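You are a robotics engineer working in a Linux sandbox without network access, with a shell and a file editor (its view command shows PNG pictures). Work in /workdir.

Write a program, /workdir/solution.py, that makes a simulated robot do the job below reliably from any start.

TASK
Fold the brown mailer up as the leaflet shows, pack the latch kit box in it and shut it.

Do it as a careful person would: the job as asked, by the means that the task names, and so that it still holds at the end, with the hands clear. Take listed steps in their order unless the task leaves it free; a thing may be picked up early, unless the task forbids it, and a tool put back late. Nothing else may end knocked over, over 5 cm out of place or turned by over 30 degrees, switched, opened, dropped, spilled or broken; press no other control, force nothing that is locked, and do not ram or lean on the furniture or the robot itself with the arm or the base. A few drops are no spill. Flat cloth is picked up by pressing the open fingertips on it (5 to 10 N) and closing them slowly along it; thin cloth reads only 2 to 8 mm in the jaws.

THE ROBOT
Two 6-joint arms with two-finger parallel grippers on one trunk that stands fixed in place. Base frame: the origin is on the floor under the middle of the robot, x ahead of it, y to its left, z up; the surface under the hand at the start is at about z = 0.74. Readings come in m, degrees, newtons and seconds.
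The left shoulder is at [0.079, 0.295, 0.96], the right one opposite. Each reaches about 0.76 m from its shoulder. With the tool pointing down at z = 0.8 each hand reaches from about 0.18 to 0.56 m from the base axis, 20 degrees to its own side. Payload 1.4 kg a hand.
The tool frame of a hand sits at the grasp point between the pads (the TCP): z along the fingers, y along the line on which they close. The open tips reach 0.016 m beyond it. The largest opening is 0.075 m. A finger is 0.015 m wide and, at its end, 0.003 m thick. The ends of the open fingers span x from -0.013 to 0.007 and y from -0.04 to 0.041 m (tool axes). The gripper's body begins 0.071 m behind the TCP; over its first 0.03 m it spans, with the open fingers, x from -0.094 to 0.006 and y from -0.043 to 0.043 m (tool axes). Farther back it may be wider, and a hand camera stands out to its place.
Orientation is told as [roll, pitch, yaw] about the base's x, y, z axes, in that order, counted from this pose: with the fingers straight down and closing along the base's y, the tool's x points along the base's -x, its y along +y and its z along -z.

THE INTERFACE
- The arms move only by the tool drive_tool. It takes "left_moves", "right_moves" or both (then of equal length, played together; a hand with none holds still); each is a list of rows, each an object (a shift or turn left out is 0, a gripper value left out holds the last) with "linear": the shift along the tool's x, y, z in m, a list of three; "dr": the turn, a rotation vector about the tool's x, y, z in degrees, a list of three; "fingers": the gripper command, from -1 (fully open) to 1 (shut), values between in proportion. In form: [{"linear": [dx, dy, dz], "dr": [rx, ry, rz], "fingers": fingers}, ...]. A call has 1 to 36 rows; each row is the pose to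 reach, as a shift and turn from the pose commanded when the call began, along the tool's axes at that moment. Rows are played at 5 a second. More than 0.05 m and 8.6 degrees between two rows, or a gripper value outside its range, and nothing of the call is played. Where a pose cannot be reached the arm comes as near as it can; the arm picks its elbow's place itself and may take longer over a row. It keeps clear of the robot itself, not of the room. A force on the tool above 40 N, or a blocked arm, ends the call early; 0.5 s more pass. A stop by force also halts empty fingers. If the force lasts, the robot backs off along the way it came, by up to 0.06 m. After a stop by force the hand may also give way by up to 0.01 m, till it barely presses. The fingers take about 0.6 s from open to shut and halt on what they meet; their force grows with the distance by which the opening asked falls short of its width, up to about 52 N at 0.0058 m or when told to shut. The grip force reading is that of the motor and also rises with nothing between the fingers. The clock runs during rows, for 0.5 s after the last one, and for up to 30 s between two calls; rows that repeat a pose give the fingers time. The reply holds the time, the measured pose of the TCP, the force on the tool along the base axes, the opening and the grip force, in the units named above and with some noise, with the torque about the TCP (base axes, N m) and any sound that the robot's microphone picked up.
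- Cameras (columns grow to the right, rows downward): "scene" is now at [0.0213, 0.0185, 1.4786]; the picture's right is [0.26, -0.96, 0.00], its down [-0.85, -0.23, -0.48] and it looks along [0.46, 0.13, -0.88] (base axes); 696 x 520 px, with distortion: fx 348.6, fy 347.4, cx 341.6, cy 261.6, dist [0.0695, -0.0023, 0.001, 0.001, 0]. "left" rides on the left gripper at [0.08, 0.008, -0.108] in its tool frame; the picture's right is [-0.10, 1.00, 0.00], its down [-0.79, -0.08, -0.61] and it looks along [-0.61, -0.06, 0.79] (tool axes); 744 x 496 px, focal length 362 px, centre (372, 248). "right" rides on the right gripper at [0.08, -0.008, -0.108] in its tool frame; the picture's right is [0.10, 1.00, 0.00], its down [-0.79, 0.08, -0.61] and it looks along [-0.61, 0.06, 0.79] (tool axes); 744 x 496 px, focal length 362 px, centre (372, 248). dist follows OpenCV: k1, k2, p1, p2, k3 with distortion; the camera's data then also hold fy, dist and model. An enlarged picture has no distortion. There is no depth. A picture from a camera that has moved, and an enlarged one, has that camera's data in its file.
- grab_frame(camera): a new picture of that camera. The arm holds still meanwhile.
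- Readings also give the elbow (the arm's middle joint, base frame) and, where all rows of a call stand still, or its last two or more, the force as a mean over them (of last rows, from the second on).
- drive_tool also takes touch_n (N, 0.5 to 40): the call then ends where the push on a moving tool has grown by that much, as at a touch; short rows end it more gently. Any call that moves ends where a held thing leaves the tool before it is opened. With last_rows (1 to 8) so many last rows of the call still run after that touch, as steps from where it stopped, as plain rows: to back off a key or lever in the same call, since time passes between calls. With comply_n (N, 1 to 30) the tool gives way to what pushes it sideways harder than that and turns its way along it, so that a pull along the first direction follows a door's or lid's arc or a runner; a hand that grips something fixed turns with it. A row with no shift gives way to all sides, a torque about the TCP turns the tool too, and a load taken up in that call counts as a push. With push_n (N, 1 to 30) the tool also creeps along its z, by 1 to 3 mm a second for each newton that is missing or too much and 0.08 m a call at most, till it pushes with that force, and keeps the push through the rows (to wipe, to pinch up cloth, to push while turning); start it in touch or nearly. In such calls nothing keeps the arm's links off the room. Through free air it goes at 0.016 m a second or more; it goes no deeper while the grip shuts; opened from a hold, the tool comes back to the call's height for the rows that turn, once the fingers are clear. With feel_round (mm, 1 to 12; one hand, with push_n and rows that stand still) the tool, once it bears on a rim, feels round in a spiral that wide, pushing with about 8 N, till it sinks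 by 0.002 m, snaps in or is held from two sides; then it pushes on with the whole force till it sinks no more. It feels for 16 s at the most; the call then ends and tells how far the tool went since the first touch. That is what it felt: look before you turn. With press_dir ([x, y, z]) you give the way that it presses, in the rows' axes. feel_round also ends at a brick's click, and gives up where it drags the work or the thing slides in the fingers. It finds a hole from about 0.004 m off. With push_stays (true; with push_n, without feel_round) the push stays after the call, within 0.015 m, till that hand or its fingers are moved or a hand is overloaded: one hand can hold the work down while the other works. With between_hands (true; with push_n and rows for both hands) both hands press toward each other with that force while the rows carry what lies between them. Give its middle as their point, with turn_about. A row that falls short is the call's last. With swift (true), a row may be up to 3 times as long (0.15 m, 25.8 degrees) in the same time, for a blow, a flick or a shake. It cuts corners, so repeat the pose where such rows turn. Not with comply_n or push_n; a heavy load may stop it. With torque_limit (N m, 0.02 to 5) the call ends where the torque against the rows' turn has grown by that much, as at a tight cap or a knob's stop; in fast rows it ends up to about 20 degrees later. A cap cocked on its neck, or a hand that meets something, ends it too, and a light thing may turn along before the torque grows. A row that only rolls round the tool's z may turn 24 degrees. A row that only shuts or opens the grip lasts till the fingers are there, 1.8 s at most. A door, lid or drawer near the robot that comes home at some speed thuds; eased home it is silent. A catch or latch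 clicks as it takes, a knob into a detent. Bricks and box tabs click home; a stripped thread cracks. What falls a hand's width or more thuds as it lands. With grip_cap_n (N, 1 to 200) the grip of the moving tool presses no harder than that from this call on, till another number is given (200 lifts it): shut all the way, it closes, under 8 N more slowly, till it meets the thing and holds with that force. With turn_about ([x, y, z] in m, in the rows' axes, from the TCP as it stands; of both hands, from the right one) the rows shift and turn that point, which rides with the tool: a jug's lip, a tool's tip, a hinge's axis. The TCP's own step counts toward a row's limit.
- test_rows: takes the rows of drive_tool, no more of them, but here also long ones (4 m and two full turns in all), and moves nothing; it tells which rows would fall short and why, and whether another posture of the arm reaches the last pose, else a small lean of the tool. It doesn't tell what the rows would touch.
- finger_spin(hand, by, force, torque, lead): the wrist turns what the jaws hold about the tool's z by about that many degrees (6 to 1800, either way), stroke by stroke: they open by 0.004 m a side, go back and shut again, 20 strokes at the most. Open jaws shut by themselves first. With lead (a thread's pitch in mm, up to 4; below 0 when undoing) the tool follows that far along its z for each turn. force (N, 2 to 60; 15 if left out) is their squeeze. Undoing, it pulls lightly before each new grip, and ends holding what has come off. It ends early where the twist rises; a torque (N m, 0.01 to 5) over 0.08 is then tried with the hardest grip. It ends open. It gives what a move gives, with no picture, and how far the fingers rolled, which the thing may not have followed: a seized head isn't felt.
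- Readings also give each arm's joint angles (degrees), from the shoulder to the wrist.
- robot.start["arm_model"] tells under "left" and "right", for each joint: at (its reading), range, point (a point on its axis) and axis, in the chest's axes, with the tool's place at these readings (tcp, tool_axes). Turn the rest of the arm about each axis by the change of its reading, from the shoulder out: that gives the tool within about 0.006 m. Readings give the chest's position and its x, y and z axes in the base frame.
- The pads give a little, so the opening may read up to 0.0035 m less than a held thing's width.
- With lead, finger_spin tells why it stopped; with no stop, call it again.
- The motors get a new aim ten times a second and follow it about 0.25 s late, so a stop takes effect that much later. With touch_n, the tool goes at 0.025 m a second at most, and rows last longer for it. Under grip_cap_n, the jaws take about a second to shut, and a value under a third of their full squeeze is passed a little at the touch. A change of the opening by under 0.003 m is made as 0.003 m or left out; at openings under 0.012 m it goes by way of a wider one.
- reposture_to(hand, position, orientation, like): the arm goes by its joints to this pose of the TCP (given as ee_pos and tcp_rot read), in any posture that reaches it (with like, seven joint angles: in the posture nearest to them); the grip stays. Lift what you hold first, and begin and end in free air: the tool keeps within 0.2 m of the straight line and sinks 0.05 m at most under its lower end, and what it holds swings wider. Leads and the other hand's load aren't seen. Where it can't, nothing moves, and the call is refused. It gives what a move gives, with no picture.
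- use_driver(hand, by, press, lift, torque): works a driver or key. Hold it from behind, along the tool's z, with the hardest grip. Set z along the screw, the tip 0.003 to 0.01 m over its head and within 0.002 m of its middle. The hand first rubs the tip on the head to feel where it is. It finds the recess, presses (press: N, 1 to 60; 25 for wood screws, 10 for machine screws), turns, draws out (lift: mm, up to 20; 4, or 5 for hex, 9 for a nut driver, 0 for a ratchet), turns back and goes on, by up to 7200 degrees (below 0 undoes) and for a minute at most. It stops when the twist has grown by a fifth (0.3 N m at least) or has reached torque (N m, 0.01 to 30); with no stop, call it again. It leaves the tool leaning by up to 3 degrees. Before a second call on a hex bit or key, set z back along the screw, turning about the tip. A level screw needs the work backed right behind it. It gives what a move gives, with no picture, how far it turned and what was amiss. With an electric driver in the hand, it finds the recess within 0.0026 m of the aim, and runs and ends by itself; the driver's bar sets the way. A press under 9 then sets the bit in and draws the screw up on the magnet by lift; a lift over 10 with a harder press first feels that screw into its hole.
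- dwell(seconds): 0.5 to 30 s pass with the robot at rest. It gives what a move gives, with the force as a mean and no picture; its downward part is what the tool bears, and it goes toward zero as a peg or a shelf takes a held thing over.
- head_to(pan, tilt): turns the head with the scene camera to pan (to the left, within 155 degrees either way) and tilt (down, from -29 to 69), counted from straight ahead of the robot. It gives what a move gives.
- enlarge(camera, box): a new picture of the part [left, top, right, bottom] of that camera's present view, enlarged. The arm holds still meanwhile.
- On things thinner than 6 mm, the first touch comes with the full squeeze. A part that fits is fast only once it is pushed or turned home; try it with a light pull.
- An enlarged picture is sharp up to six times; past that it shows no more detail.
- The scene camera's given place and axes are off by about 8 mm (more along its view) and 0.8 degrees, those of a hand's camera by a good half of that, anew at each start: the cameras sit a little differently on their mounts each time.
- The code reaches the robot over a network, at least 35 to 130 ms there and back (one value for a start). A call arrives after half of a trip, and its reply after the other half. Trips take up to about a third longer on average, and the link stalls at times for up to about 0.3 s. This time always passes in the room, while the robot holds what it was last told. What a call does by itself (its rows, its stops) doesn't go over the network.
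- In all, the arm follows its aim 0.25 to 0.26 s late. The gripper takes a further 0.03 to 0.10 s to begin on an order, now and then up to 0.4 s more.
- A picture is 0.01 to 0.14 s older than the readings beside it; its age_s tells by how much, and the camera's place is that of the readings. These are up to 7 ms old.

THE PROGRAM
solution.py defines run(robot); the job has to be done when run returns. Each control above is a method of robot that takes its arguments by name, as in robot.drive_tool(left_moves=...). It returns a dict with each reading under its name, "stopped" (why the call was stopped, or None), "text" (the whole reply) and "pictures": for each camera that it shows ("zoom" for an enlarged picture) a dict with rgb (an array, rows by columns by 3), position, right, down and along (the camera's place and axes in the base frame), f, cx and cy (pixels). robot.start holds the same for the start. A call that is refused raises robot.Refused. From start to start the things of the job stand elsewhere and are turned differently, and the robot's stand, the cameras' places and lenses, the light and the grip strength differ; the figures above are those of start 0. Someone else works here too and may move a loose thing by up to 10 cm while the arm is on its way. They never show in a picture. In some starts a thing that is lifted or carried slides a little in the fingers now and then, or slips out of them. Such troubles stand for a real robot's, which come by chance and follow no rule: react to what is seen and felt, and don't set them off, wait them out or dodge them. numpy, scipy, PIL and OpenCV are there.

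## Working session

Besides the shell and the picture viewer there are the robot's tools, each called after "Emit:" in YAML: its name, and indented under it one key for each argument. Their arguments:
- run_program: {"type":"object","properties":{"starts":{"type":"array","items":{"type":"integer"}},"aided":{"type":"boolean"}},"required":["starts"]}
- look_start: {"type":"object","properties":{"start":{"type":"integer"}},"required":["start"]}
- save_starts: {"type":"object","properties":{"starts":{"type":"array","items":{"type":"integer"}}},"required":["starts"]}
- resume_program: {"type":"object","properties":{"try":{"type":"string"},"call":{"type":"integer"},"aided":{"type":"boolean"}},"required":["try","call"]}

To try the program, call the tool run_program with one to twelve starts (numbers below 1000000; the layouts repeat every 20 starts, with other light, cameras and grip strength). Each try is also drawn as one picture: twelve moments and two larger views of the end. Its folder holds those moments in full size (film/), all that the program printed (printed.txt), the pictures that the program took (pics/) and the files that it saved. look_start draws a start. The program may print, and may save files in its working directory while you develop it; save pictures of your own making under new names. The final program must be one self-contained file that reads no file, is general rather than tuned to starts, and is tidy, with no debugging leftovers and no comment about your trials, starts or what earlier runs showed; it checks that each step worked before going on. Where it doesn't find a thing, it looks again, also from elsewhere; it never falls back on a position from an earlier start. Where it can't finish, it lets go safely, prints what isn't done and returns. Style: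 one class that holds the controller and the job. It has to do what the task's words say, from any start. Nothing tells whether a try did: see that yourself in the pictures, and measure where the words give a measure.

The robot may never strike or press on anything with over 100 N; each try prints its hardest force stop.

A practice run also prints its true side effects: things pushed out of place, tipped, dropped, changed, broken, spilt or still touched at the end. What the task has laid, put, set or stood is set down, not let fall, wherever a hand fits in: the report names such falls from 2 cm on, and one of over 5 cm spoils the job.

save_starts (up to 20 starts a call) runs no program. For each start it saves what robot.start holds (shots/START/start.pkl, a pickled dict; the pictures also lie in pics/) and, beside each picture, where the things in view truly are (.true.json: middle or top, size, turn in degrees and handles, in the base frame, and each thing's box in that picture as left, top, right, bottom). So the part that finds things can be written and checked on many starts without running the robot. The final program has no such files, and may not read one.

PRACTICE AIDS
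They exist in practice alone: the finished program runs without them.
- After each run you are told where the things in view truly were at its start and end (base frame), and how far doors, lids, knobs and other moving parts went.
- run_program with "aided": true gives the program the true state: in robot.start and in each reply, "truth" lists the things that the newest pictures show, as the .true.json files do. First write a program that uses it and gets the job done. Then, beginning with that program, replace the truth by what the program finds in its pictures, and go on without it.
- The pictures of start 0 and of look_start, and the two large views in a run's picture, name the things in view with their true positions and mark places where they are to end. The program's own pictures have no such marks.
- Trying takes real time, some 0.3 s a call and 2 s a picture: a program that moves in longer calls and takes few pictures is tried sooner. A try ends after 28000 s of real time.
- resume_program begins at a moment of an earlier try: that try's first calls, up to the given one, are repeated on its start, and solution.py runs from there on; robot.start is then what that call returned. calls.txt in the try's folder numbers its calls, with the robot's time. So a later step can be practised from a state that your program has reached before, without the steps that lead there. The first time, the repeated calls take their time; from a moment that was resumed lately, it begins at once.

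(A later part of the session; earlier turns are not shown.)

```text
truly, at the end (base frame, m): brown mailer middle [0.415, -0.008, 0.741], turned -90.0 degrees; latch kit box middle [0.415, -0.006, 0.757], turned 89.0 degrees; brown mailer inside top [0.419, -0.008, 0.743], turned -90.0 degrees; ice chest middle [0.467, -0.73, 0.828], turned -90.0 degrees; brown mailer right lid wing middle [0.417, -0.09, 0.832], turned to 87.6 degrees (shut 90.0, open 0.0); brown mailer right wall top middle [0.416, -0.098, 0.805], turned to 89.7 degrees (shut 90.0, open 0.0); brown mailer right front ear middle [0.383, -0.098, 0.772], turned to 89.5 degrees (shut 90.0, open 0.0); brown mailer right outer wall middle [0.416, -0.101, 0.773], turned to 89.6 degrees (shut 90.0, open 0.0); brown mailer left lid wing middle [0.417, 0.075, 0.832], turned to 87.6 degrees (shut 90.0, open 0.0); brown mailer right inner wall middle [0.416, -0.094, 0.774], turned to 89.6 degrees (shut 90.0, open 0.0); brown mailer left wall top middle [0.415, 0.083, 0.805], turned to 89.4 degrees (shut 90.0, open 0.0); brown mailer left front ear middle [0.382, 0.083, 0.772], turned to 89.5 degrees (shut 90.0, open 0.0); brown mailer left outer wall middle [0.415, 0.086, 0.773], turned to 89.6 degrees (shut 90.0, open 0.0); brown mailer right back ear middle [0.448, -0.098, 0.771], turned to 89.5 degrees (shut 90.0, open 0.0); brown mailer left inner wall middle [0.415, 0.079, 0.774], turned to 90.0 degrees (shut 90.0, open 0.0)
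truly, parts that move: brown mailer right inner wall turns from 90 (shut) to 0 (open) degrees: 0 at the start, 0 to 111 on the way, 89.6 at the end; brown mailer right wall top turns from 90 (shut) to 0 (open) degrees: 0 at the start, -1 to 98.2 on the way, 89.7 at the end; brown mailer right outer wall turns from 90 (shut) to 0 (open) degrees: -0 at the start, -0 to 90.4 on the way, 89.6 at the end; brown mailer front wall turns from 90 (shut) to 0 (open) degrees: 0 at the start, 0 to 143 on the way, 89.6 at the end; brown mailer right front ear turns from 90 (shut) to 0 (open) degrees: -0 at the start, -18.3 to 147.6 on the way, 89.5 at the end; brown mailer left front ear turns from 90 (shut) to 0 (open) degrees: -0 at the start, -18.3 to 148.5 on the way, 89.5 at the end; brown mailer left outer wall turns from 90 (shut) to 0 (open) degrees: -0 at the start, -0.4 to 90.6 on the way, 89.6 at the end; brown mailer right back ear turns from 90 (shut) to 0 (open) degrees: 0 at the start, -5.6 to 143.6 on the way, 89.5 at the end
setback 3 stopped in row 8 (right hand): the force on the tool passed its limit at 40 N (the readings are from after the stop); the commanded pose is now the measured one
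retry 3 the front wall is not up
setback 15 FORCED
DONE

start 18: the program ran to its end; ended at 977 s after 474 calls; force stops 0; side effects: none; picture: runs/089_start18/film.png
truly, at the start (base frame, m): brown mailer middle [0.341, 0.207, 0.741], turned -84.0 degrees; latch kit box middle [0.469, -0.128, 0.754], turned 17.0 degrees; brown mailer inside top [0.345, 0.207, 0.743], turned -84.0 degrees; brown mailer right inner wall middle [0.361, 0.013, 0.741], turned to 0.0 degrees (shut 90.0, open 0.0); brown mailer right front ear middle [0.265, 0.082, 0.741], turned to -0.0 degrees (shut 90.0, open 0.0); brown mailer right wall top middle [0.358, 0.048, 0.741], turned to 0.0 degrees (shut 90.0, open 0.0); brown mailer right outer wall middle [0.354, 0.082, 0.741], turned to -0.0 degrees (shut 90.0, open 0.0); brown mailer front wall middle [0.252, 0.197, 0.741], turned to 0.0 degrees (shut 90.0, open 0.0); brown mailer left outer wall middle [0.329, 0.331, 0.741], turned to -0.0 degrees (shut 90.0, open 0.0); brown mailer left front ear middle [0.241, 0.313, 0.741], turned to -0.0 degrees (shut 90.0, open 0.0); brown mailer back wall middle [0.432, 0.216, 0.741], turned to -0.0 degrees (shut 90.0, open 0.0); brown mailer left wall top middle [0.325, 0.366, 0.741], turned to 0.0 degrees (shut 90.0, open 0.0); brown mailer left back ear middle [0.418, 0.331, 0.741], turned to 0.0 degrees (shut 90.0, open 0.0); brown mailer left inner wall middle [0.321, 0.4, 0.741], turned to 0.0 degrees (shut 90.0, open 0.0); brown mailer right back ear middle [0.442, 0.1, 0.741], turned to 0.0 degrees (shut 90.0, open 0.0); brown mailer lid middle [0.52, 0.225, 0.741], turned to -0.0 degrees (shut 90.0, open 0.0)
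truly, at the end (base frame, m): brown mailer middle [0.413, -0.005, 0.741], turned -92.0 degrees; latch kit box middle [0.413, -0.003, 0.757], turned 87.0 degrees; brown mailer inside top [0.417, -0.005, 0.743], turned -92.0 degrees; ice chest middle [0.467, -0.73, 0.828], turned -90.0 degrees; brown mailer right wall top middle [0.411, -0.095, 0.805], turned to 90.2 degrees (shut 90.0, open 0.0); brown mailer right front ear middle [0.378, -0.094, 0.772], turned to 89.5 degrees (shut 90.0, open 0.0); brown mailer left wall top middle [0.416, 0.085, 0.805], turned to 89.5 degrees (shut 90.0, open 0.0); brown mailer left front ear middle [0.383, 0.086, 0.772], turned to 89.5 degrees (shut 90.0, open 0.0); brown mailer right outer wall middle [0.411, -0.098, 0.773], turned to 89.6 degrees (shut 90.0, open 0.0); brown mailer left outer wall middle [0.416, 0.089, 0.773], turned to 89.6 degrees (shut 90.0, open 0.0); brown mailer right inner wall middle [0.411, -0.091, 0.773], turned to 89.2 degrees (shut 90.0, open 0.0); brown mailer right lid wing middle [0.412, -0.087, 0.779], turned to 89.1 degrees (shut 90.0, open 0.0); brown mailer left inner wall middle [0.416, 0.082, 0.774], turned to 89.9 degrees (shut 90.0, open 0.0); brown mailer left lid wing middle [0.417, 0.078, 0.779], turned to 89.0 degrees (shut 90.0, open 0.0); brown mailer right back ear middle [0.443, -0.096, 0.771], turned to 89.5 degrees (shut 90.0, open 0.0)
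truly, parts that move: brown mailer right inner wall turns from 90 (shut) to 0 (open) degrees: 0 at the start, 0 to 107.5 on the way, 89.2 at the end; brown mailer right front ear turns from 90 (shut) to 0 (open) degrees: -0 at the start, -17.1 to 146.2 on the way, 89.5 at the end; brown mailer right wall top turns from 90 (shut) to 0 (open) degrees: 0 at the start, -0.9 to 98.3 on the way, 90.2 at the end; brown mailer right outer wall turns from 90 (shut) to 0 (open) degrees: -0 at the start, -0.1 to 90.4 on the way, 89.6 at the end; brown mailer front wall turns from 90 (shut) to 0 (open) degrees: 0 at the start, 0 to 142.5 on the way, 89.4 at the end; brown mailer left outer wall turns from 90 (shut) to 0 (open) degrees: -0 at the start, -0.5 to 90.7 on the way, 89.6 at the end; brown mailer left front ear turns from 90 (shut) to 0 (open) degrees: -0 at the start, -17.1 to 149.4 on the way, 89.5 at the end; brown mailer back wall turns from 90 (shut) to 0 (open) degrees: -0 at the start, -0.1 to 110.3 on the way, 90.8 at the end
DONE

start 19: the program ran to its end; ended at 963 s after 492 calls; force stops 0; side effects: none; picture: runs/089_start19/film.png
truly, at the start (base frame, m): brown mailer middle [0.359, 0.238, 0.741], turned -71.0 degrees; latch kit box middle [0.369, -0.063, 0.754], turned 115.0 degrees; brown mailer inside top [0.363, 0.24, 0.743], turned -71.0 degrees; brown mailer front wall middle [0.274, 0.21, 0.741], turned to 0.0 degrees (shut 90.0, open 0.0); brown mailer left front ear middle [0.237, 0.32, 0.741], turned to -0.0 degrees (shut 90.0, open 0.0); brown mailer left outer wall middle [0.319, 0.357, 0.741], turned to -0.0 degrees (shut 90.0, open 0.0); brown mailer left wall top middle [0.308, 0.39, 0.741], turned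 to 0.0 degrees (shut 90.0, open 0.0); brown mailer left inner wall middle [0.297, 0.422, 0.741], turned to 0.0 degrees (shut 90.0, open 0.0); brown mailer back wall middle [0.445, 0.268, 0.741], turned to -0.0 degrees (shut 90.0, open 0.0); brown mailer left back ear middle [0.406, 0.377, 0.741], turned to 0.0 degrees (shut 90.0, open 0.0); brown mailer right front ear middle [0.312, 0.1, 0.741], turned to -0.0 degrees (shut 90.0, open 0.0); brown mailer right outer wall middle [0.399, 0.12, 0.741], turned to -0.0 degrees (shut 90.0, open 0.0); brown mailer right wall top middle [0.41, 0.087, 0.741], turned to 0.0 degrees (shut 90.0, open 0.0); brown mailer right back ear middle [0.481, 0.157, 0.741], turned to 0.0 degrees (shut 90.0, open 0.0); brown mailer lid middle [0.529, 0.296, 0.741], turned to -0.0 degrees (shut 90.0, open 0.0); brown mailer left lid wing middle [0.496, 0.396, 0.741], turned to 0.0 degrees (shut 90.0, open 0.0)
truly, at the end (base frame, m): brown mailer middle [0.416, -0.003, 0.741], turned -89.0 degrees; brown mailer inside top [0.42, -0.003, 0.743], turned -89.0 degrees; ice chest middle [0.467, -0.68, 0.828], turned -90.0 degrees; brown mailer right wall top middle [0.418, -0.093, 0.805], turned to 89.3 degrees (shut 90.0, open 0.0); brown mailer right front ear middle [0.385, -0.094, 0.772], turned to 89.5 degrees (shut 90.0, open 0.0); brown mailer left wall top middle [0.413, 0.087, 0.805], turned to 90.2 degrees (shut 90.0, open 0.0); brown mailer left front ear middle [0.38, 0.086, 0.772], turned to 89.5 degrees (shut 90.0, open 0.0); brown mailer right outer wall middle [0.418, -0.096, 0.773], turned to 89.6 degrees (shut 90.0, open 0.0); brown mailer left outer wall middle [0.413, 0.091, 0.773], turned to 89.6 degrees (shut 90.0,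 open 0.0); brown mailer right inner wall middle [0.418, -0.089, 0.774], turned to 90.0 degrees (shut 90.0, open 0.0); brown mailer right lid wing middle [0.418, -0.085, 0.779], turned to 90.2 degrees (shut 90.0, open 0.0); brown mailer left inner wall middle [0.413, 0.084, 0.773], turned to 89.1 degrees (shut 90.0, open 0.0); brown mailer left lid wing middle [0.414, 0.08, 0.779], turned to 89.0 degrees (shut 90.0, open 0.0); brown mailer right back ear middle [0.45, -0.092, 0.771], turned to 89.5 degrees (shut 90.0, open 0.0); brown mailer left back ear middle [0.446, 0.088, 0.771], turned to 89.5 degrees (shut 90.0, open 0.0)
truly, parts that move: brown mailer front wall turns from 90 (shut) to 0 (open) degrees: 0 at the start, 0 to 142.5 on the way, 89.3 at the end; brown mailer left front ear turns from 90 (shut) to 0 (open) degrees: -0 at the start, -17 to 145.8 on the way, 89.5 at the end; brown mailer left outer wall turns from 90 (shut) to 0 (open) degrees: -0 at the start, -0.2 to 90.6 on the way, 89.6 at the end; brown mailer left wall top turns from 90 (shut) to 0 (open) degrees: 0 at the start, 0 to 94.5 on the way, 90.2 at the end; brown mailer left inner wall turns from 90 (shut) to 0 (open) degrees: 0 at the start, -0.1 to 99.7 on the way, 89.1 at the end; brown mailer back wall turns from 90 (shut) to 0 (open) degrees: -0 at the start, -0 to 120.3 on the way, 90.9 at the end; brown mailer left back ear turns from 90 (shut) to 0 (open) degrees: 0 at the start, -5.9 to 139 on the way, 89.5 at the end; brown mailer right front ear turns from 90 (shut) to 0 (open) degrees: -0 at the start, -17 to 138.9 on the way, 89.5 at the end
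setback 9 FORCED
retry 9 the left side wall is not rolled in
DONE

start 20: the program ran to its end; ended at 1118 s after 568 calls; force stops 0; side effects: none; picture: runs/089_start20/film.png
truly, at the start (base frame, m): brown mailer middle [0.375, 0.164, 0.741], turned -127.0 degrees; latch kit box middle [0.454, -0.119, 0.754], turned -2.0 degrees; brown mailer inside top [0.379, 0.162, 0.743], turned -127.0 degrees; brown mailer front wall middle [0.303, 0.218, 0.741], turned to 0.0 degrees (shut 90.0, open 0.0); brown mailer left front ear middle [0.373, 0.311, 0.741], turned to -0.0 degrees (shut 90.0, open 0.0); brown mailer right front ear middle [0.234, 0.124, 0.741], turned to -0.0 degrees (shut 90.0, open 0.0); brown mailer left outer wall middle [0.45, 0.264, 0.741], turned to -0.0 degrees (shut 90.0, open 0.0); brown mailer left wall top middle [0.471, 0.292, 0.741], turned to 0.0 degrees (shut 90.0, open 0.0); brown mailer right outer wall middle [0.301, 0.064, 0.741], turned to -0.0 degrees (shut 90.0, open 0.0); brown mailer left inner wall middle [0.491, 0.32, 0.741], turned to 0.0 degrees (shut 90.0, open 0.0); brown mailer back wall middle [0.448, 0.11, 0.741], turned to -0.0 degrees (shut 90.0, open 0.0); brown mailer right wall top middle [0.28, 0.036, 0.741], turned to 0.0 degrees (shut 90.0, open 0.0); brown mailer left back ear middle [0.516, 0.204, 0.741], turned to 0.0 degrees (shut 90.0, open 0.0); brown mailer right back ear middle [0.378, 0.018, 0.741], turned to 0.0 degrees (shut 90.0, open 0.0); brown mailer right inner wall middle [0.259, 0.008, 0.741], turned to 0.0 degrees (shut 90.0, open 0.0); brown mailer lid middle [0.519, 0.057, 0.741], turned to -0.0 degrees (shut 90.0, open 0.0)
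truly, at the end (base frame, m): brown mailer middle [0.407, -0.021, 0.741], turned -89.0 degrees; latch kit box middle [0.408, -0.02, 0.757], turned 90.0 degrees; brown mailer inside top [0.411, -0.021, 0.743], turned -89.0 degrees; brown mailer right lid wing middle [0.432, -0.105, 0.857], turned to 83.9 degrees (shut 90.0, open 0.0); brown mailer right wall top middle [0.409, -0.111, 0.804], turned to 91.6 degrees (shut 90.0, open 0.0); brown mailer right front ear middle [0.376, -0.112, 0.772], turned to 89.5 degrees (shut 90.0, open 0.0); brown mailer right outer wall middle [0.409, -0.114, 0.773], turned to 89.6 degrees (shut 90.0, open 0.0); ice chest middle [0.517, -0.73, 0.828], turned -90.0 degrees; brown mailer right inner wall middle [0.409, -0.107, 0.773], turned to 87.8 degrees (shut 90.0, open 0.0); brown mailer right back ear middle [0.441, -0.11, 0.771], turned to 89.5 degrees (shut 90.0, open 0.0); brown mailer left lid wing middle [0.428, 0.064, 0.857], turned to 85.4 degrees (shut 90.0, open 0.0); brown mailer left wall top middle [0.405, 0.069, 0.805], turned to 88.8 degrees (shut 90.0, open 0.0); brown mailer left front ear middle [0.372, 0.069, 0.772], turned to 89.5 degrees (shut 90.0, open 0.0); brown mailer left outer wall middle [0.405, 0.073, 0.773], turned to 89.6 degrees (shut 90.0, open 0.0); brown mailer left inner wall middle [0.405, 0.066, 0.774], turned to 90.6 degrees (shut 90.0, open 0.0)
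truly, parts that move: brown mailer front wall turns from 90 (shut) to 0 (open) degrees: 0 at the start, 0 to 141.5 on the way, 89.6 at the end; brown mailer left front ear turns from 90 (shut) to 0 (open) degrees: -0 at the start, -13.8 to 143.3 on the way, 89.5 at the end; brown mailer right front ear turns from 90 (shut) to 0 (open) degrees: -0 at the start, -13.8 to 143.7 on the way, 89.5 at the end; brown mailer left outer wall turns from 90 (shut) to 0 (open) degrees: -0 at the start, -0.2 to 90.7 on the way, 89.6 at the end; brown mailer left wall top turns from 90 (shut) to 0 (open) degrees: 0 at the start, -0.1 to 96 on the way, 88.8 at the end; brown mailer right outer wall turns from 90 (shut) to 0 (open) degrees: -0 at the start, -0.1 to 90.4 on the way, 89.6 at the end; brown mailer left inner wall turns from 90 (shut) to 0 (open) degrees: 0 at the start, -0.1 to 108.9 on the way, 90.6 at the end; brown mailer back wall turns from 90 (shut) to 0 (open) degrees: -0 at the start, -0.2 to 119.6 on the way, 90.6 at the end
setback 3 the front wall's edge kept slipping off the pad
retry 3 the front wall is not up
setback 15 FORCED
retry 15 the lid is not shut
setback 15 the right arm does not reach its place
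retry 15 the lid is not shut
setback 15 a pose was out of reach
retry 15 the lid is not shut
setback 15 a pose was out of reach
retry 15 the lid is not shut
HALT at 15

start 21: the program ran to its end; ended at 938 s after 473 calls; force stops 0; side effects: none; picture: runs/089_start21/film.png
truly, at the start (base frame, m): brown mailer middle [0.339, 0.136, 0.741], turned -118.0 degrees; latch kit box middle [0.332, -0.182, 0.754], turned 139.0 degrees; brown mailer inside top [0.343, 0.134, 0.743], turned -118.0 degrees; brown mailer left outer wall middle [0.398, 0.246, 0.741], turned to -0.0 degrees (shut 90.0, open 0.0); brown mailer front wall middle [0.26, 0.179, 0.741], turned to 0.0 degrees (shut 90.0, open 0.0); brown mailer left front ear middle [0.316, 0.281, 0.741], turned to -0.0 degrees (shut 90.0, open 0.0); brown mailer back wall middle [0.419, 0.093, 0.741], turned to -0.0 degrees (shut 90.0, open 0.0); brown mailer left wall top middle [0.415, 0.277, 0.741], turned to 0.0 degrees (shut 90.0, open 0.0); brown mailer left back ear middle [0.473, 0.196, 0.741], turned to 0.0 degrees (shut 90.0, open 0.0); brown mailer left inner wall middle [0.431, 0.307, 0.741], turned to 0.0 degrees (shut 90.0, open 0.0); brown mailer right outer wall middle [0.28, 0.026, 0.741], turned to -0.0 degrees (shut 90.0, open 0.0); brown mailer right front ear middle [0.206, 0.076, 0.741], turned to -0.0 degrees (shut 90.0, open 0.0); brown mailer right back ear middle [0.363, -0.008, 0.741], turned to 0.0 degrees (shut 90.0, open 0.0); brown mailer lid middle [0.497, 0.051, 0.741], turned to -0.0 degrees (shut 90.0, open 0.0); brown mailer left lid wing middle [0.548, 0.144, 0.741], turned to 0.0 degrees (shut 90.0, open 0.0); brown mailer right wall top middle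 [0.263, -0.005, 0.741], turned to 0.0 degrees (shut 90.0, open 0.0)
truly, at the end (base frame, m): brown mailer middle [0.404, 0.001, 0.741], turned -92.0 degrees; latch kit box middle [0.406, 0.003, 0.757], turned 89.0 degrees; brown mailer inside top [0.408, 0.001, 0.743], turned -92.0 degrees; brown mailer right wall top middle [0.401, -0.089, 0.805], turned to 90.3 degrees (shut 90.0, open 0.0); brown mailer left wall top middle [0.406, 0.091, 0.805], turned to 87.8 degrees (shut 90.0, open 0.0); brown mailer left front ear middle [0.373, 0.092, 0.772], turned to 89.5 degrees (shut 90.0, open 0.0); brown mailer right front ear middle [0.368, -0.088, 0.772], turned to 89.5 degrees (shut 90.0, open 0.0); brown mailer right outer wall middle [0.401, -0.093, 0.773], turned to 89.6 degrees (shut 90.0, open 0.0); brown mailer left outer wall middle [0.407, 0.094, 0.773], turned to 89.6 degrees (shut 90.0, open 0.0); brown mailer right inner wall middle [0.401, -0.086, 0.773], turned to 89.1 degrees (shut 90.0, open 0.0); brown mailer left inner wall middle [0.406, 0.087, 0.774], turned to 91.6 degrees (shut 90.0, open 0.0); brown mailer right lid wing middle [0.402, -0.082, 0.779], turned to 89.1 degrees (shut 90.0, open 0.0); brown mailer left lid wing middle [0.407, 0.083, 0.779], turned to 89.1 degrees (shut 90.0, open 0.0); brown mailer right back ear middle [0.433, -0.09, 0.771], turned to 89.5 degrees (shut 90.0, open 0.0)
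truly, parts that move: brown mailer left outer wall turns from 90 (shut) to 0 (open) degrees: -0 at the start, -0.4 to 90.6 on the way, 89.6 at the end; brown mailer front wall turns from 90 (shut) to 0 (open) degrees: 0 at the start, 0 to 143.1 on the way, 89.2 at the end; brown mailer left front ear turns from 90 (shut) to 0 (open) degrees: -0 at the start, -18.8 to 141 on the way, 89.5 at the end; brown mailer back wall turns from 90 (shut) to 0 (open) degrees: -0 at the start, -0.2 to 120 on the way, 91.2 at the end; brown mailer left wall top turns from 90 (shut) to 0 (open) degrees: 0 at the start, 0 to 93.5 on the way, 87.8 at the end; brown mailer left back ear turns from 90 (shut) to 0 (open) degrees: 0 at the start, -5.4 to 139.9 on the way, 89.5 at the end; brown mailer left inner wall turns from 90 (shut) to 0 (open) degrees: 0 at the start, -0.1 to 111.5 on the way, 91.6 at the end; brown mailer right outer wall turns from 90 (shut) to 0 (open) degrees: -0 at the start, -0 to 90.4 on the way, 89.6 at the end
DONE

start 22: the program ran to its end; ended at 965 s after 523 calls; force stops 0; side effects: none; picture: runs/089_start22/film.png
truly, at the start (base frame, m): brown mailer middle [0.313, 0.126, 0.741], turned -106.0 degrees; latch kit box middle [0.363, -0.219, 0.754], turned -92.0 degrees; brown mailer inside top [0.317, 0.125, 0.743], turned -106.0 degrees; brown mailer left outer wall middle [0.348, 0.246, 0.741], turned to -0.0 degrees (shut 90.0, open 0.0); brown mailer right inner wall middle [0.258, -0.06, 0.741], turned to 0.0 degrees (shut 90.0, open 0.0); brown mailer right wall top middle [0.268, -0.028, 0.741], turned to 0.0 degrees (shut 90.0, open 0.0); brown mailer left wall top middle [0.358, 0.279, 0.741], turned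 to 0.0 degrees (shut 90.0, open 0.0); brown mailer right back ear middle [0.366, -0.011, 0.741], turned to 0.0 degrees (shut 90.0, open 0.0); brown mailer left back ear middle [0.431, 0.212, 0.741], turned to 0.0 degrees (shut 90.0, open 0.0); brown mailer right outer wall middle [0.278, 0.006, 0.741], turned to -0.0 degrees (shut 90.0, open 0.0); brown mailer left front ear middle [0.26, 0.262, 0.741], turned to -0.0 degrees (shut 90.0, open 0.0); brown mailer back wall middle [0.4, 0.1, 0.741], turned to -0.0 degrees (shut 90.0, open 0.0); brown mailer left inner wall middle [0.367, 0.312, 0.741], turned to 0.0 degrees (shut 90.0, open 0.0); brown mailer front wall middle [0.226, 0.151, 0.741], turned to 0.0 degrees (shut 90.0, open 0.0); brown mailer right lid wing middle [0.456, -0.026, 0.741], turned to 0.0 degrees (shut 90.0, open 0.0); brown mailer left lid wing middle [0.515, 0.176, 0.741], turned to 0.0 degrees (shut 90.0, open 0.0)
truly, at the end (base frame, m): brown mailer middle [0.423, 0.036, 0.741], turned -91.0 degrees; latch kit box middle [0.424, 0.037, 0.757], turned 89.0 degrees; brown mailer inside top [0.427, 0.036, 0.743], turned -91.0 degrees; brown mailer right wall top middle [0.421, -0.054, 0.805], turned to 89.6 degrees (shut 90.0, open 0.0); brown mailer right lid wing middle [0.482, -0.071, 0.863], turned to -0.9 degrees (shut 90.0, open 0.0); brown mailer right outer wall middle [0.421, -0.058, 0.773], turned to 89.6 degrees (shut 90.0, open 0.0); brown mailer right inner wall middle [0.422, -0.05, 0.774], turned to 89.7 degrees (shut 90.0, open 0.0); brown mailer right back ear middle [0.455, -0.055, 0.772], turned to 89.5 degrees (shut 90.0, open 0.0); brown mailer lid middle [0.484, 0.035, 0.862], turned to -0.2 degrees (shut 90.0,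 open 0.0); brown mailer front wall middle [0.364, 0.037, 0.773], turned to 89.0 degrees (shut 90.0, open 0.0); brown mailer tuck flap middle [0.485, 0.035, 0.947], turned to -0.0 degrees (shut 90.0, open 0.0); brown mailer back wall middle [0.482, 0.035, 0.773], turned to 89.3 degrees (shut 90.0, open 0.0); brown mailer left wall top middle [0.425, 0.126, 0.805], turned to 90.3 degrees (shut 90.0, open 0.0); brown mailer left inner wall middle [0.425, 0.122, 0.773], turned to 89.0 degrees (shut 90.0, open 0.0); brown mailer left front ear middle [0.391, 0.127, 0.772], turned to 89.5 degrees (shut 90.0, open 0.0); brown mailer left outer wall middle [0.425, 0.129, 0.773], turned to 89.6 degrees (shut 90.0, open 0.0)
truly, parts that move: brown mailer left outer wall turns from 90 (shut) to 0 (open) degrees: -0 at the start, -0.5 to 90.6 on the way, 89.6 at the end; brown mailer right inner wall turns from 90 (shut) to 0 (open) degrees: 0 at the start, -0.1 to 109.7 on the way, 89.7 at the end; brown mailer right wall top turns from 90 (shut) to 0 (open) degrees: 0 at the start, -1 to 98.6 on the way, 89.6 at the end; brown mailer left wall top turns from 90 (shut) to 0 (open) degrees: 0 at the start, 0 to 90.9 on the way, 90.3 at the end; brown mailer right back ear turns from 90 (shut) to 0 (open) degrees: 0 at the start, -6.3 to 150 on the way, 89.5 at the end; brown mailer left back ear turns from 90 (shut) to 0 (open) degrees: 0 at the start, -6.3 to 140.3 on the way, 89.5 at the end; brown mailer right outer wall turns from 90 (shut) to 0 (open) degrees: -0 at the start, -0 to 90.4 on the way, 89.6 at the end; brown mailer left front ear turns from 90 (shut) to 0 (open) degrees: -0 at the start, -17.8 to 149.8 on the way, 89.5 at the end
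setback 3 the front wall's edge kept slipping off the pad
retry 3 the front wall is not up
setback 10 FORCED
retry 10 the right side wall is not rolled in
setback 11 the kit box was missed
setback 11 a finger came down on the kit box
retry 11 the kit box is not packed
setback 11 the right arm does not reach its place
retry 11 the kit box is not packed
retry 11 the kit box is not packed
HALT at 11

start 23: the program ran to its end; ended at 921 s after 483 calls; force stops 0; side effects: none; picture: runs/089_start23/film.png
truly, at the start (base frame, m): brown mailer middle [0.416, 0.082, 0.741], turned -129.0 degrees; latch kit box middle [0.387, -0.187, 0.754], turned 91.0 degrees; brown mailer inside top [0.419, 0.079, 0.743], turned -129.0 degrees; brown mailer front wall middle [0.346, 0.139, 0.741], turned to 0.0 degrees (shut 90.0, open 0.0); brown mailer right front ear middle [0.274, 0.048, 0.741], turned to -0.0 degrees (shut 90.0, open 0.0); brown mailer right outer wall middle [0.337, -0.015, 0.741], turned to -0.0 degrees (shut 90.0, open 0.0); brown mailer right inner wall middle [0.294, -0.069, 0.741], turned to 0.0 degrees (shut 90.0, open 0.0); brown mailer right wall top middle [0.315, -0.042, 0.741], turned to 0.0 degrees (shut 90.0, open 0.0); brown mailer left front ear middle [0.421, 0.228, 0.741], turned to -0.0 degrees (shut 90.0, open 0.0); brown mailer right back ear middle [0.412, -0.065, 0.741], turned to 0.0 degrees (shut 90.0, open 0.0); brown mailer left outer wall middle [0.495, 0.179, 0.741], turned to -0.0 degrees (shut 90.0, open 0.0); brown mailer back wall middle [0.486, 0.025, 0.741], turned to -0.0 degrees (shut 90.0, open 0.0); brown mailer right lid wing middle [0.489, -0.114, 0.741], turned to 0.0 degrees (shut 90.0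, open 0.0); brown mailer left wall top middle [0.517, 0.206, 0.741], turned to 0.0 degrees (shut 90.0, open 0.0); brown mailer left back ear middle [0.559, 0.116, 0.741], turned to 0.0 degrees (shut 90.0, open 0.0); brown mailer left inner wall middle [0.539, 0.232, 0.741], turned to 0.0 degrees (shut 90.0, open 0.0)
truly, at the end (base frame, m): brown mailer middle [0.417, 0.007, 0.741], turned -90.0 degrees; latch kit box middle [0.418, 0.009, 0.757], turned 89.0 degrees; brown mailer inside top [0.421, 0.007, 0.743], turned -90.0 degrees; brown mailer left wall top middle [0.417, 0.097, 0.805], turned to 90.2 degrees (shut 90.0, open 0.0); brown mailer left front ear middle [0.384, 0.097, 0.772], turned to 89.5 degrees (shut 90.0, open 0.0); brown mailer right wall top middle [0.417, -0.083, 0.805], turned to 90.0 degrees (shut 90.0, open 0.0); brown mailer right front ear middle [0.384, -0.083, 0.772], turned to 89.5 degrees (shut 90.0, open 0.0); brown mailer left lid wing middle [0.412, 0.089, 0.804], turned to 88.5 degrees (shut 90.0, open 0.0); ice chest middle [0.467, -0.78, 0.828], turned -90.0 degrees; brown mailer right lid wing middle [0.412, -0.075, 0.804], turned to 89.6 degrees (shut 90.0, open 0.0); brown mailer left outer wall middle [0.417, 0.1, 0.773], turned to 89.6 degrees (shut 90.0, open 0.0); brown mailer right outer wall middle [0.417, -0.087, 0.773], turned to 89.6 degrees (shut 90.0, open 0.0); brown mailer left inner wall middle [0.417, 0.093, 0.773], turned to 89.1 degrees (shut 90.0, open 0.0); brown mailer right inner wall middle [0.417, -0.08, 0.774], turned to 89.4 degrees (shut 90.0, open 0.0)
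truly, parts that move: brown mailer front wall turns from 90 (shut) to 0 (open) degrees: 0 at the start, 0 to 141.8 on the way, 89.5 at the end; brown mailer right front ear turns from 90 (shut) to 0 (open) degrees: -0 at the start, -14.4 to 142.4 on the way, 89.5 at the end; brown mailer right outer wall turns from 90 (shut) to 0 (open) degrees: -0 at the start, -0.1 to 90.4 on the way, 89.6 at the end; brown mailer right inner wall turns from 90 (shut) to 0 (open) degrees: 0 at the start, 0 to 109.7 on the way, 89.4 at the end; brown mailer right wall top turns from 90 (shut) to 0 (open) degrees: 0 at the start, -0.9 to 98.2 on the way, 90 at the end; brown mailer left front ear turns from 90 (shut) to 0 (open) degrees: -0 at the start, -14.4 to 149 on the way, 89.5 at the end; brown mailer right back ear turns from 90 (shut) to 0 (open) degrees: 0 at the start, -5 to 148.5 on the way, 89.5 at the end; brown mailer left outer wall turns from 90 (shut) to 0 (open) degrees: -0 at the start, -0.4 to 90.9 on the way, 89.6 at the end
setback 15 FORCED
DONE
```

```bash
cd /workdir; for s in 17 23 14 20; do echo "#### $s"; sed -n '/=== 15/,$p' runs/089_start$s/log.txt | cut -c1-230; done; cat show.py
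```

```text
#### 17
=== 15 call 457 t 913 real 1917: the lid is not shut
[50 [-3 -1  4]] B=90 lid=4.3 tuck=49 | 0 0 y-0.3 |
[72 [-2 -1  2]] lid=10 tuck=63 | 0 0 y-0.3 | r:17 26 184 F(-1 3 1) o69
[98 [-1  1  1]] lid=13 tuck=86 | 0 0 y-0.3 | r:16 15 161 F(-0 1 3) o69
[112 [-1  3  0]] tuck=97 | 0 0 y-0.3 | r:16 13 152 F(1 -0 2) o61
[126 [ 0  0 -1]] tuck=111 | 0 -0 y-0.4 | r:15 16 145 F(1 -1 3) o50
[144 [ 0 -9 -6]] lid=17 tuck=120 | 0 -0 y-0.4 | r:15 12 131 F(1 2 3) o53
[160 [ 1 -9 -7]] lid=30 tuck=122 | 0 -0 y-0.4 | r:14 -1 116 F(-0 1 6) o54
   STOPPED call 467 stopped in row 3 (right hand): the held thing left the tool; the commanded pose is now the ['stops so far: 1, the hardest at 40 N']
[175 [ 2 -3 -1]] lid=54 wL=88 | -1 -1 y-1.0 | r:13 -17 92 F(-0 2 4) o50
   STOPPED call 469 stopped in row 2 (right hand): the held thing left the tool; the commanded pose is now the ['stops so far: 1, the hardest at 40 N']
[183 [ 1 -3  0]] lid=66 tuck=125 | 0 -3 y-1.9 | r:14 -25 82 F(-2 2 5) o45
SETBACK FORCED ['shut_lid', 'tuck_in', 'sweep', '_note']
[at setback]  | 0 -3 y-1.9 |
  measure 0.82 at [408.4  -6.9 -89.9] err [-0.1  2.8 -0.2] tR=94/90 eRF=82/90 eLF=83/90 eRB=83/90 iL=94/90
[end] eLF=90 eRB=90 eRF=90 iL=90 iR=90 oL=90 oR=90 tL=89 tR=90 wL=88 wR=88 | 3 0 y0.2 |
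#### 23
=== 15 call 458 t 880 real 1859: the lid is not shut
[50 [-2 -1  7]] B=90 lid=4.9 tuck=49 | -1 1 y0.0 | r:17 52 199 F(0 4 1) o72
[72 [-1 -1  3]] lid=11 tuck=62 | -1 1 y0.0 | r:16 26 183 F(1 -1 -0) o72
[98 [-1  0  2]] lid=14 tuck=84 | -1 1 y0.0 | r:16 16 161 F(-1 0 3) o69
[112 [-1  1  1]] tuck=96 | -1 1 y0.0 | r:16 15 151 F(-1 1 4) o61
[126 [0 1 0]] tuck=110 | -1 1 y-0.2 | r:15 16 144 F(0 -0 4) o50
[144 [ 0 -6 -5]] lid=20 tuck=116 | -1 1 y-0.1 | r:15 9 130 F(-0 1 5) o53
[160 [ 0 -6 -8]] lid=33 wL=86 | -1 1 y-0.1 | r:15 -4 116 F(2 0 7) o53
   STOPPED call 468 stopped in row 3 (right hand): the held thing left the tool; the commanded pose is now the []
[175 [1 3 3]] lid=62 tuck=113 wL=88 | -2 1 y-0.1 | r:14 -24 88 F(-1 1 3) o50
   STOPPED call 470 stopped in row 2 (right hand): the held thing left the tool; the commanded pose is now the []
[183 [-2  1  2]] lid=70 tuck=116 | 1 -0 y-0.4 | r:17 -29 79 F(-2 1 3) o44
SETBACK FORCED ['shut_lid', 'tuck_in', 'sweep', '_note']
[at setback]  | 1 -0 y-0.4 |
  measure 0.84 at [415.2   3.3 -90.8] err [-0.5 -0.3 -0.1] eLF=82/90 eRF=83/90 iL=95/89 iR=95/89
[end] eLF=90 eRF=90 iL=89 iR=89 oL=90 oR=90 tL=90 tR=90 wL=88 wR=90 | -0 0 y0.1 |
#### 14
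=== 15 call 436 t 849 real 1800: the lid is not shut
[50 [ 0 -1  6]] lid=5.2 tuck=50 | 0 -0 y-0.1 |
[72 [-1 -3  2]] B=91 lid=12 tuck=60 | 0 -0 y-0.2 | r:16 28 184 F(-1 2 2) o71
[98 [-3  2  2]] lid=16 tuck=83 | 0 -0 y-0.2 | r:18 14 160 F(0 1 4) o71
[112 [-2  3  0]] tuck=95 | 0 -0 y-0.2 | r:17 13 152 F(1 -2 3) o61
[126 [-1  2  2]] tuck=112 | -0 0 y-0.3 | r:16 14 142 F(1 -2 4) o49
[144 [-1 -7 -3]] lid=20 tuck=120 | -0 0 y-0.3 | r:16 10 128 F(2 2 5) o53
[160 [ 0 -8 -7]] lid=33 | -0 0 y-0.3 | r:15 -3 115 F(2 2 7) o53
SETBACK FORCED ['shut_lid', 'tuck_in', 'sweep', '_note']
[at setback]  | -0 0 y-0.3 |
  measure 0.39 at [418.7   6.8 -89.5] err [28.  52.7 -0.1] wR=7/85 eRF=83/90 oR=104/90 iR=96/89 eRB=83/90 tuck=36/70
  measure 0.90 at [390.4 -45.8 -89.3] err [-0.3  0.2  0.1] eRF=82/90 eRB=83/90
--- retry call 457
[50 [-2  2  5]] lid=12 tuck=70 | 0 0 y-0.1 |
[72 [-4  1  7]]  | 0 0 y-0.1 | r:19 24 179 F(0 3 1) o72
[98 [-3 -2  3]] lid=21 tuck=82 | 0 0 y-0.1 | r:18 18 159 F(-0 -0 1) o69
[112 [-2  1  2]] lid=23 tuck=95 | 0 0 y-0.1 | r:17 15 150 F(1 -1 3) o61
[126 [-2  2  1]] tuck=109 | -0 1 y0.5 | r:17 14 143 F(2 -1 5) o50
[144 [-2  2 -1]] lid=31 | -0 2 y0.4 | r:17 1 126 F(1 1 4) o54
[160 [-1  0 -3]] lid=44 tuck=112 wL=88 wR=88 | -0 2 y0.4 | r:16 -10 111 F(2 1 5) o54
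[175 [-2 -3 -2]] lid=57 tuck=118 | -0 1 y0.4 | r:17 -18 93 F(2 0 4) o50
[183 [-1 -7 -3]] lid=64 tuck=125 | -1 0 y-0.1 | r:16 -21 84 F(1 2 2) o45
[opened] lid=91 tuck=88 | 2 -6 y-1.4 | r:23 -39 61 F(-1 1 3) o65
[pressed]  | 2 -4 y-1.0 | r:22 -43 65 F(3 -3 17) o74
  measure 0.95 at [385.5 -47.7 -89.6] err [-0.2  0.4  0.3] eRF=82/90 eRB=82/90
[end] F=89 eRB=90 eRF=90 iR=90 lid=91 oR=90 tR=90 tuck=88 wR=89 | 0 0 y-0.3 |
#### 20
=== 15 call 505 t 1006 real 2184: the lid is not shut
[50 [-2  0  4]] lid=5.0 tuck=49 | -1 1 y-0.1 |
[72 [-2  0  4]] B=91 lid=12 tuck=63 | -1 1 y-0.2 | r:17 25 182 F(-0 1 0) o72
[98 [-1  1 -1]] tuck=81 | -1 1 y-0.2 | r:16 15 164 F(0 -0 3) o72
[112 [0 2 1]] lid=14 tuck=96 | -1 1 y-0.2 | r:15 14 151 F(1 0 3) o61
[126 [ 0  0 -2]] tuck=109 | -1 1 y-0.2 | r:15 16 146 F(1 -2 4) o48
[144 [ 0 -6 -4]] lid=18 tuck=119 | -1 -1 y-0.7 | r:15 9 129 F(1 2 3) o54
[160 [ 1 -6 -6]] lid=30 tuck=123 | -1 -2 y-1.0 | r:14 -4 114 F(1 2 5) o54
SETBACK FORCED ['shut_lid', 'tuck_in', 'sweep', '_note']
[at setback]  | -1 -2 y-1.0 |
  measure 0.87 at [394.5 -24.2 -89.4] err [-1.2 -0.9  0.1] wR=74/84 tR=84/92 eRF=81/90 iR=94/88 eRB=76/90 tL=85/89 eLF=83/90 tuck=61/71
--- retry call 524
[144 [-2  1  1]] lid=11 tuck=71 | -1 1 y-0.1 | r:17 -163 53 F(-0 1 1) o0
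SETBACK the right arm does not reach its place ['shut_lid', 'tuck_in', 'sweep', 'move', 'posture']
[at setback]  | -1 1 y-0.1 |
  measure 0.85 at [394.4 -24.  -89.3] err [-1.3 -0.7  0.2] wR=72/84 tR=84/92 eRF=83/90 iR=94/88 eRB=75/90 eLF=84/90 tuck=62/71
--- retry call 538
[144 [-1  1  1]]  | -1 1 y-0.2 | r:16 -156 49 F(-0 0 -1) o0
   STOPPED call 542 None ["right hand out of reach, approached as far as the arm can: row 7 (row 7: the arm would meet the robot's body; short by 0.006 m and 0.0 degrees)"]
SETBACK a pose was out of reach ['shut_lid', 'tuck_in', 'sweep', 'move', 'play']
[at setback]  | -1 1 y-0.2 | r:16 -214 49 F(-2 1 -0) o0
  measure 0.85 at [394.4 -24.4 -89.4] err [-1.2 -1.2  0.1] wR=73/84 tR=85/92 eRF=83/90 iR=94/88 eRB=76/90 wL=90/85 tL=81/89 eLF=84/90 iL=99/91
--- retry call 553
[144 [-1  0  0]]  | -1 1 y-0.1 | r:16 -151 49 F(-0 2 -0) o0
   STOPPED call 557 None ["right hand out of reach, approached as far as the arm can: row 8 (row 8: the arm would meet the robot's body; short by 0.012 m and 0.0 degrees)"]
SETBACK a pose was out of reach ['shut_lid', 'tuck_in', 'sweep', 'move', 'play']
[at setback]  | -1 1 y-0.1 | r:16 -208 48 F(-0 1 1) o0
  measure 0.86 at [394.5 -24.4 -89.3] err [-1.1 -1.2  0.2] wR=72/84 tR=80/92 eRF=83/90 iR=98/88 eRB=76/90 wL=91/85 tL=82/89 eLF=84/90 iL=102/91
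--- retry call 568
[end] eLF=90 eRB=90 eRF=90 iL=91 iR=88 oL=90 oR=90 tL=89 tR=92 wL=85 wR=84 | -1 1 y-0.2 |
"""show.py RUN idx|tagprefix [o]: sheet of kept pictures, 'o' overlays the fit"""
from vt import *
import os
if os.path.exists('v/a.png'): os.remove('v/a.png')
def rundir(a): return sorted(glob.glob('runs/*'))[-1] if a=='-' else glob.glob('runs/%03d_start%s'%(int(a.split('.')[0]),(a.split('.')+['*'])[1]))[0]
def shots(run):
    S=[]
    with open(run+'/shots.pkl','rb') as f:
        while 1:
            try: t,p,fit,cl,tr,tf=pickle.load(f)
            except EOFError: return S
            S.append((t,{**p,'rgb':cv2.imdecode(p['rgb'],1)},fit,None if cl is None else cv2.imdecode(cl,0),tr,tf))
def view_of(s):
    v=make_view(s[1],[]); v.clear=v.clear if s[3] is None else s[3]; return v
if __name__=='__main__':
    ims=[];lab=[]
    for spec in [a for a in sys.argv[1:] if a!='o']:
        r,_,idx=spec.partition('/'); S=shots(rundir(r))
        if not idx: print([(i,s[0]) for i,s in enumerate(S)]); continue
        for i in eval('np.r_[%s]'%idx):
            s=S[i]; ims.append(overlay(view_of(s),*s[2]) if 'o' in sys.argv and s[2] else gam(s[1]['rgb'],.75)); lab.append(f'{r}/{i} {s[0]}')
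    n=len(ims); cols=1 if n==1 else 2 if n<=4 else 3 if n<=9 else 4
    if n: sheet(ims,cols,'v/a.png',{1:1.2,2:.9,3:.7,4:.55}[cols],lab)
```

```bash
cd /workdir; export OMP_NUM_THREADS=1; python3 show.py 89.17/-2,-1 89.23/-2,-1 89.20/-7,-6 o; cp v/a.png v/b.png; python3 show.py 89.17/-2,-1 89.23/-2,-1 89.20/-7,-6
```

```text
(no output)
```

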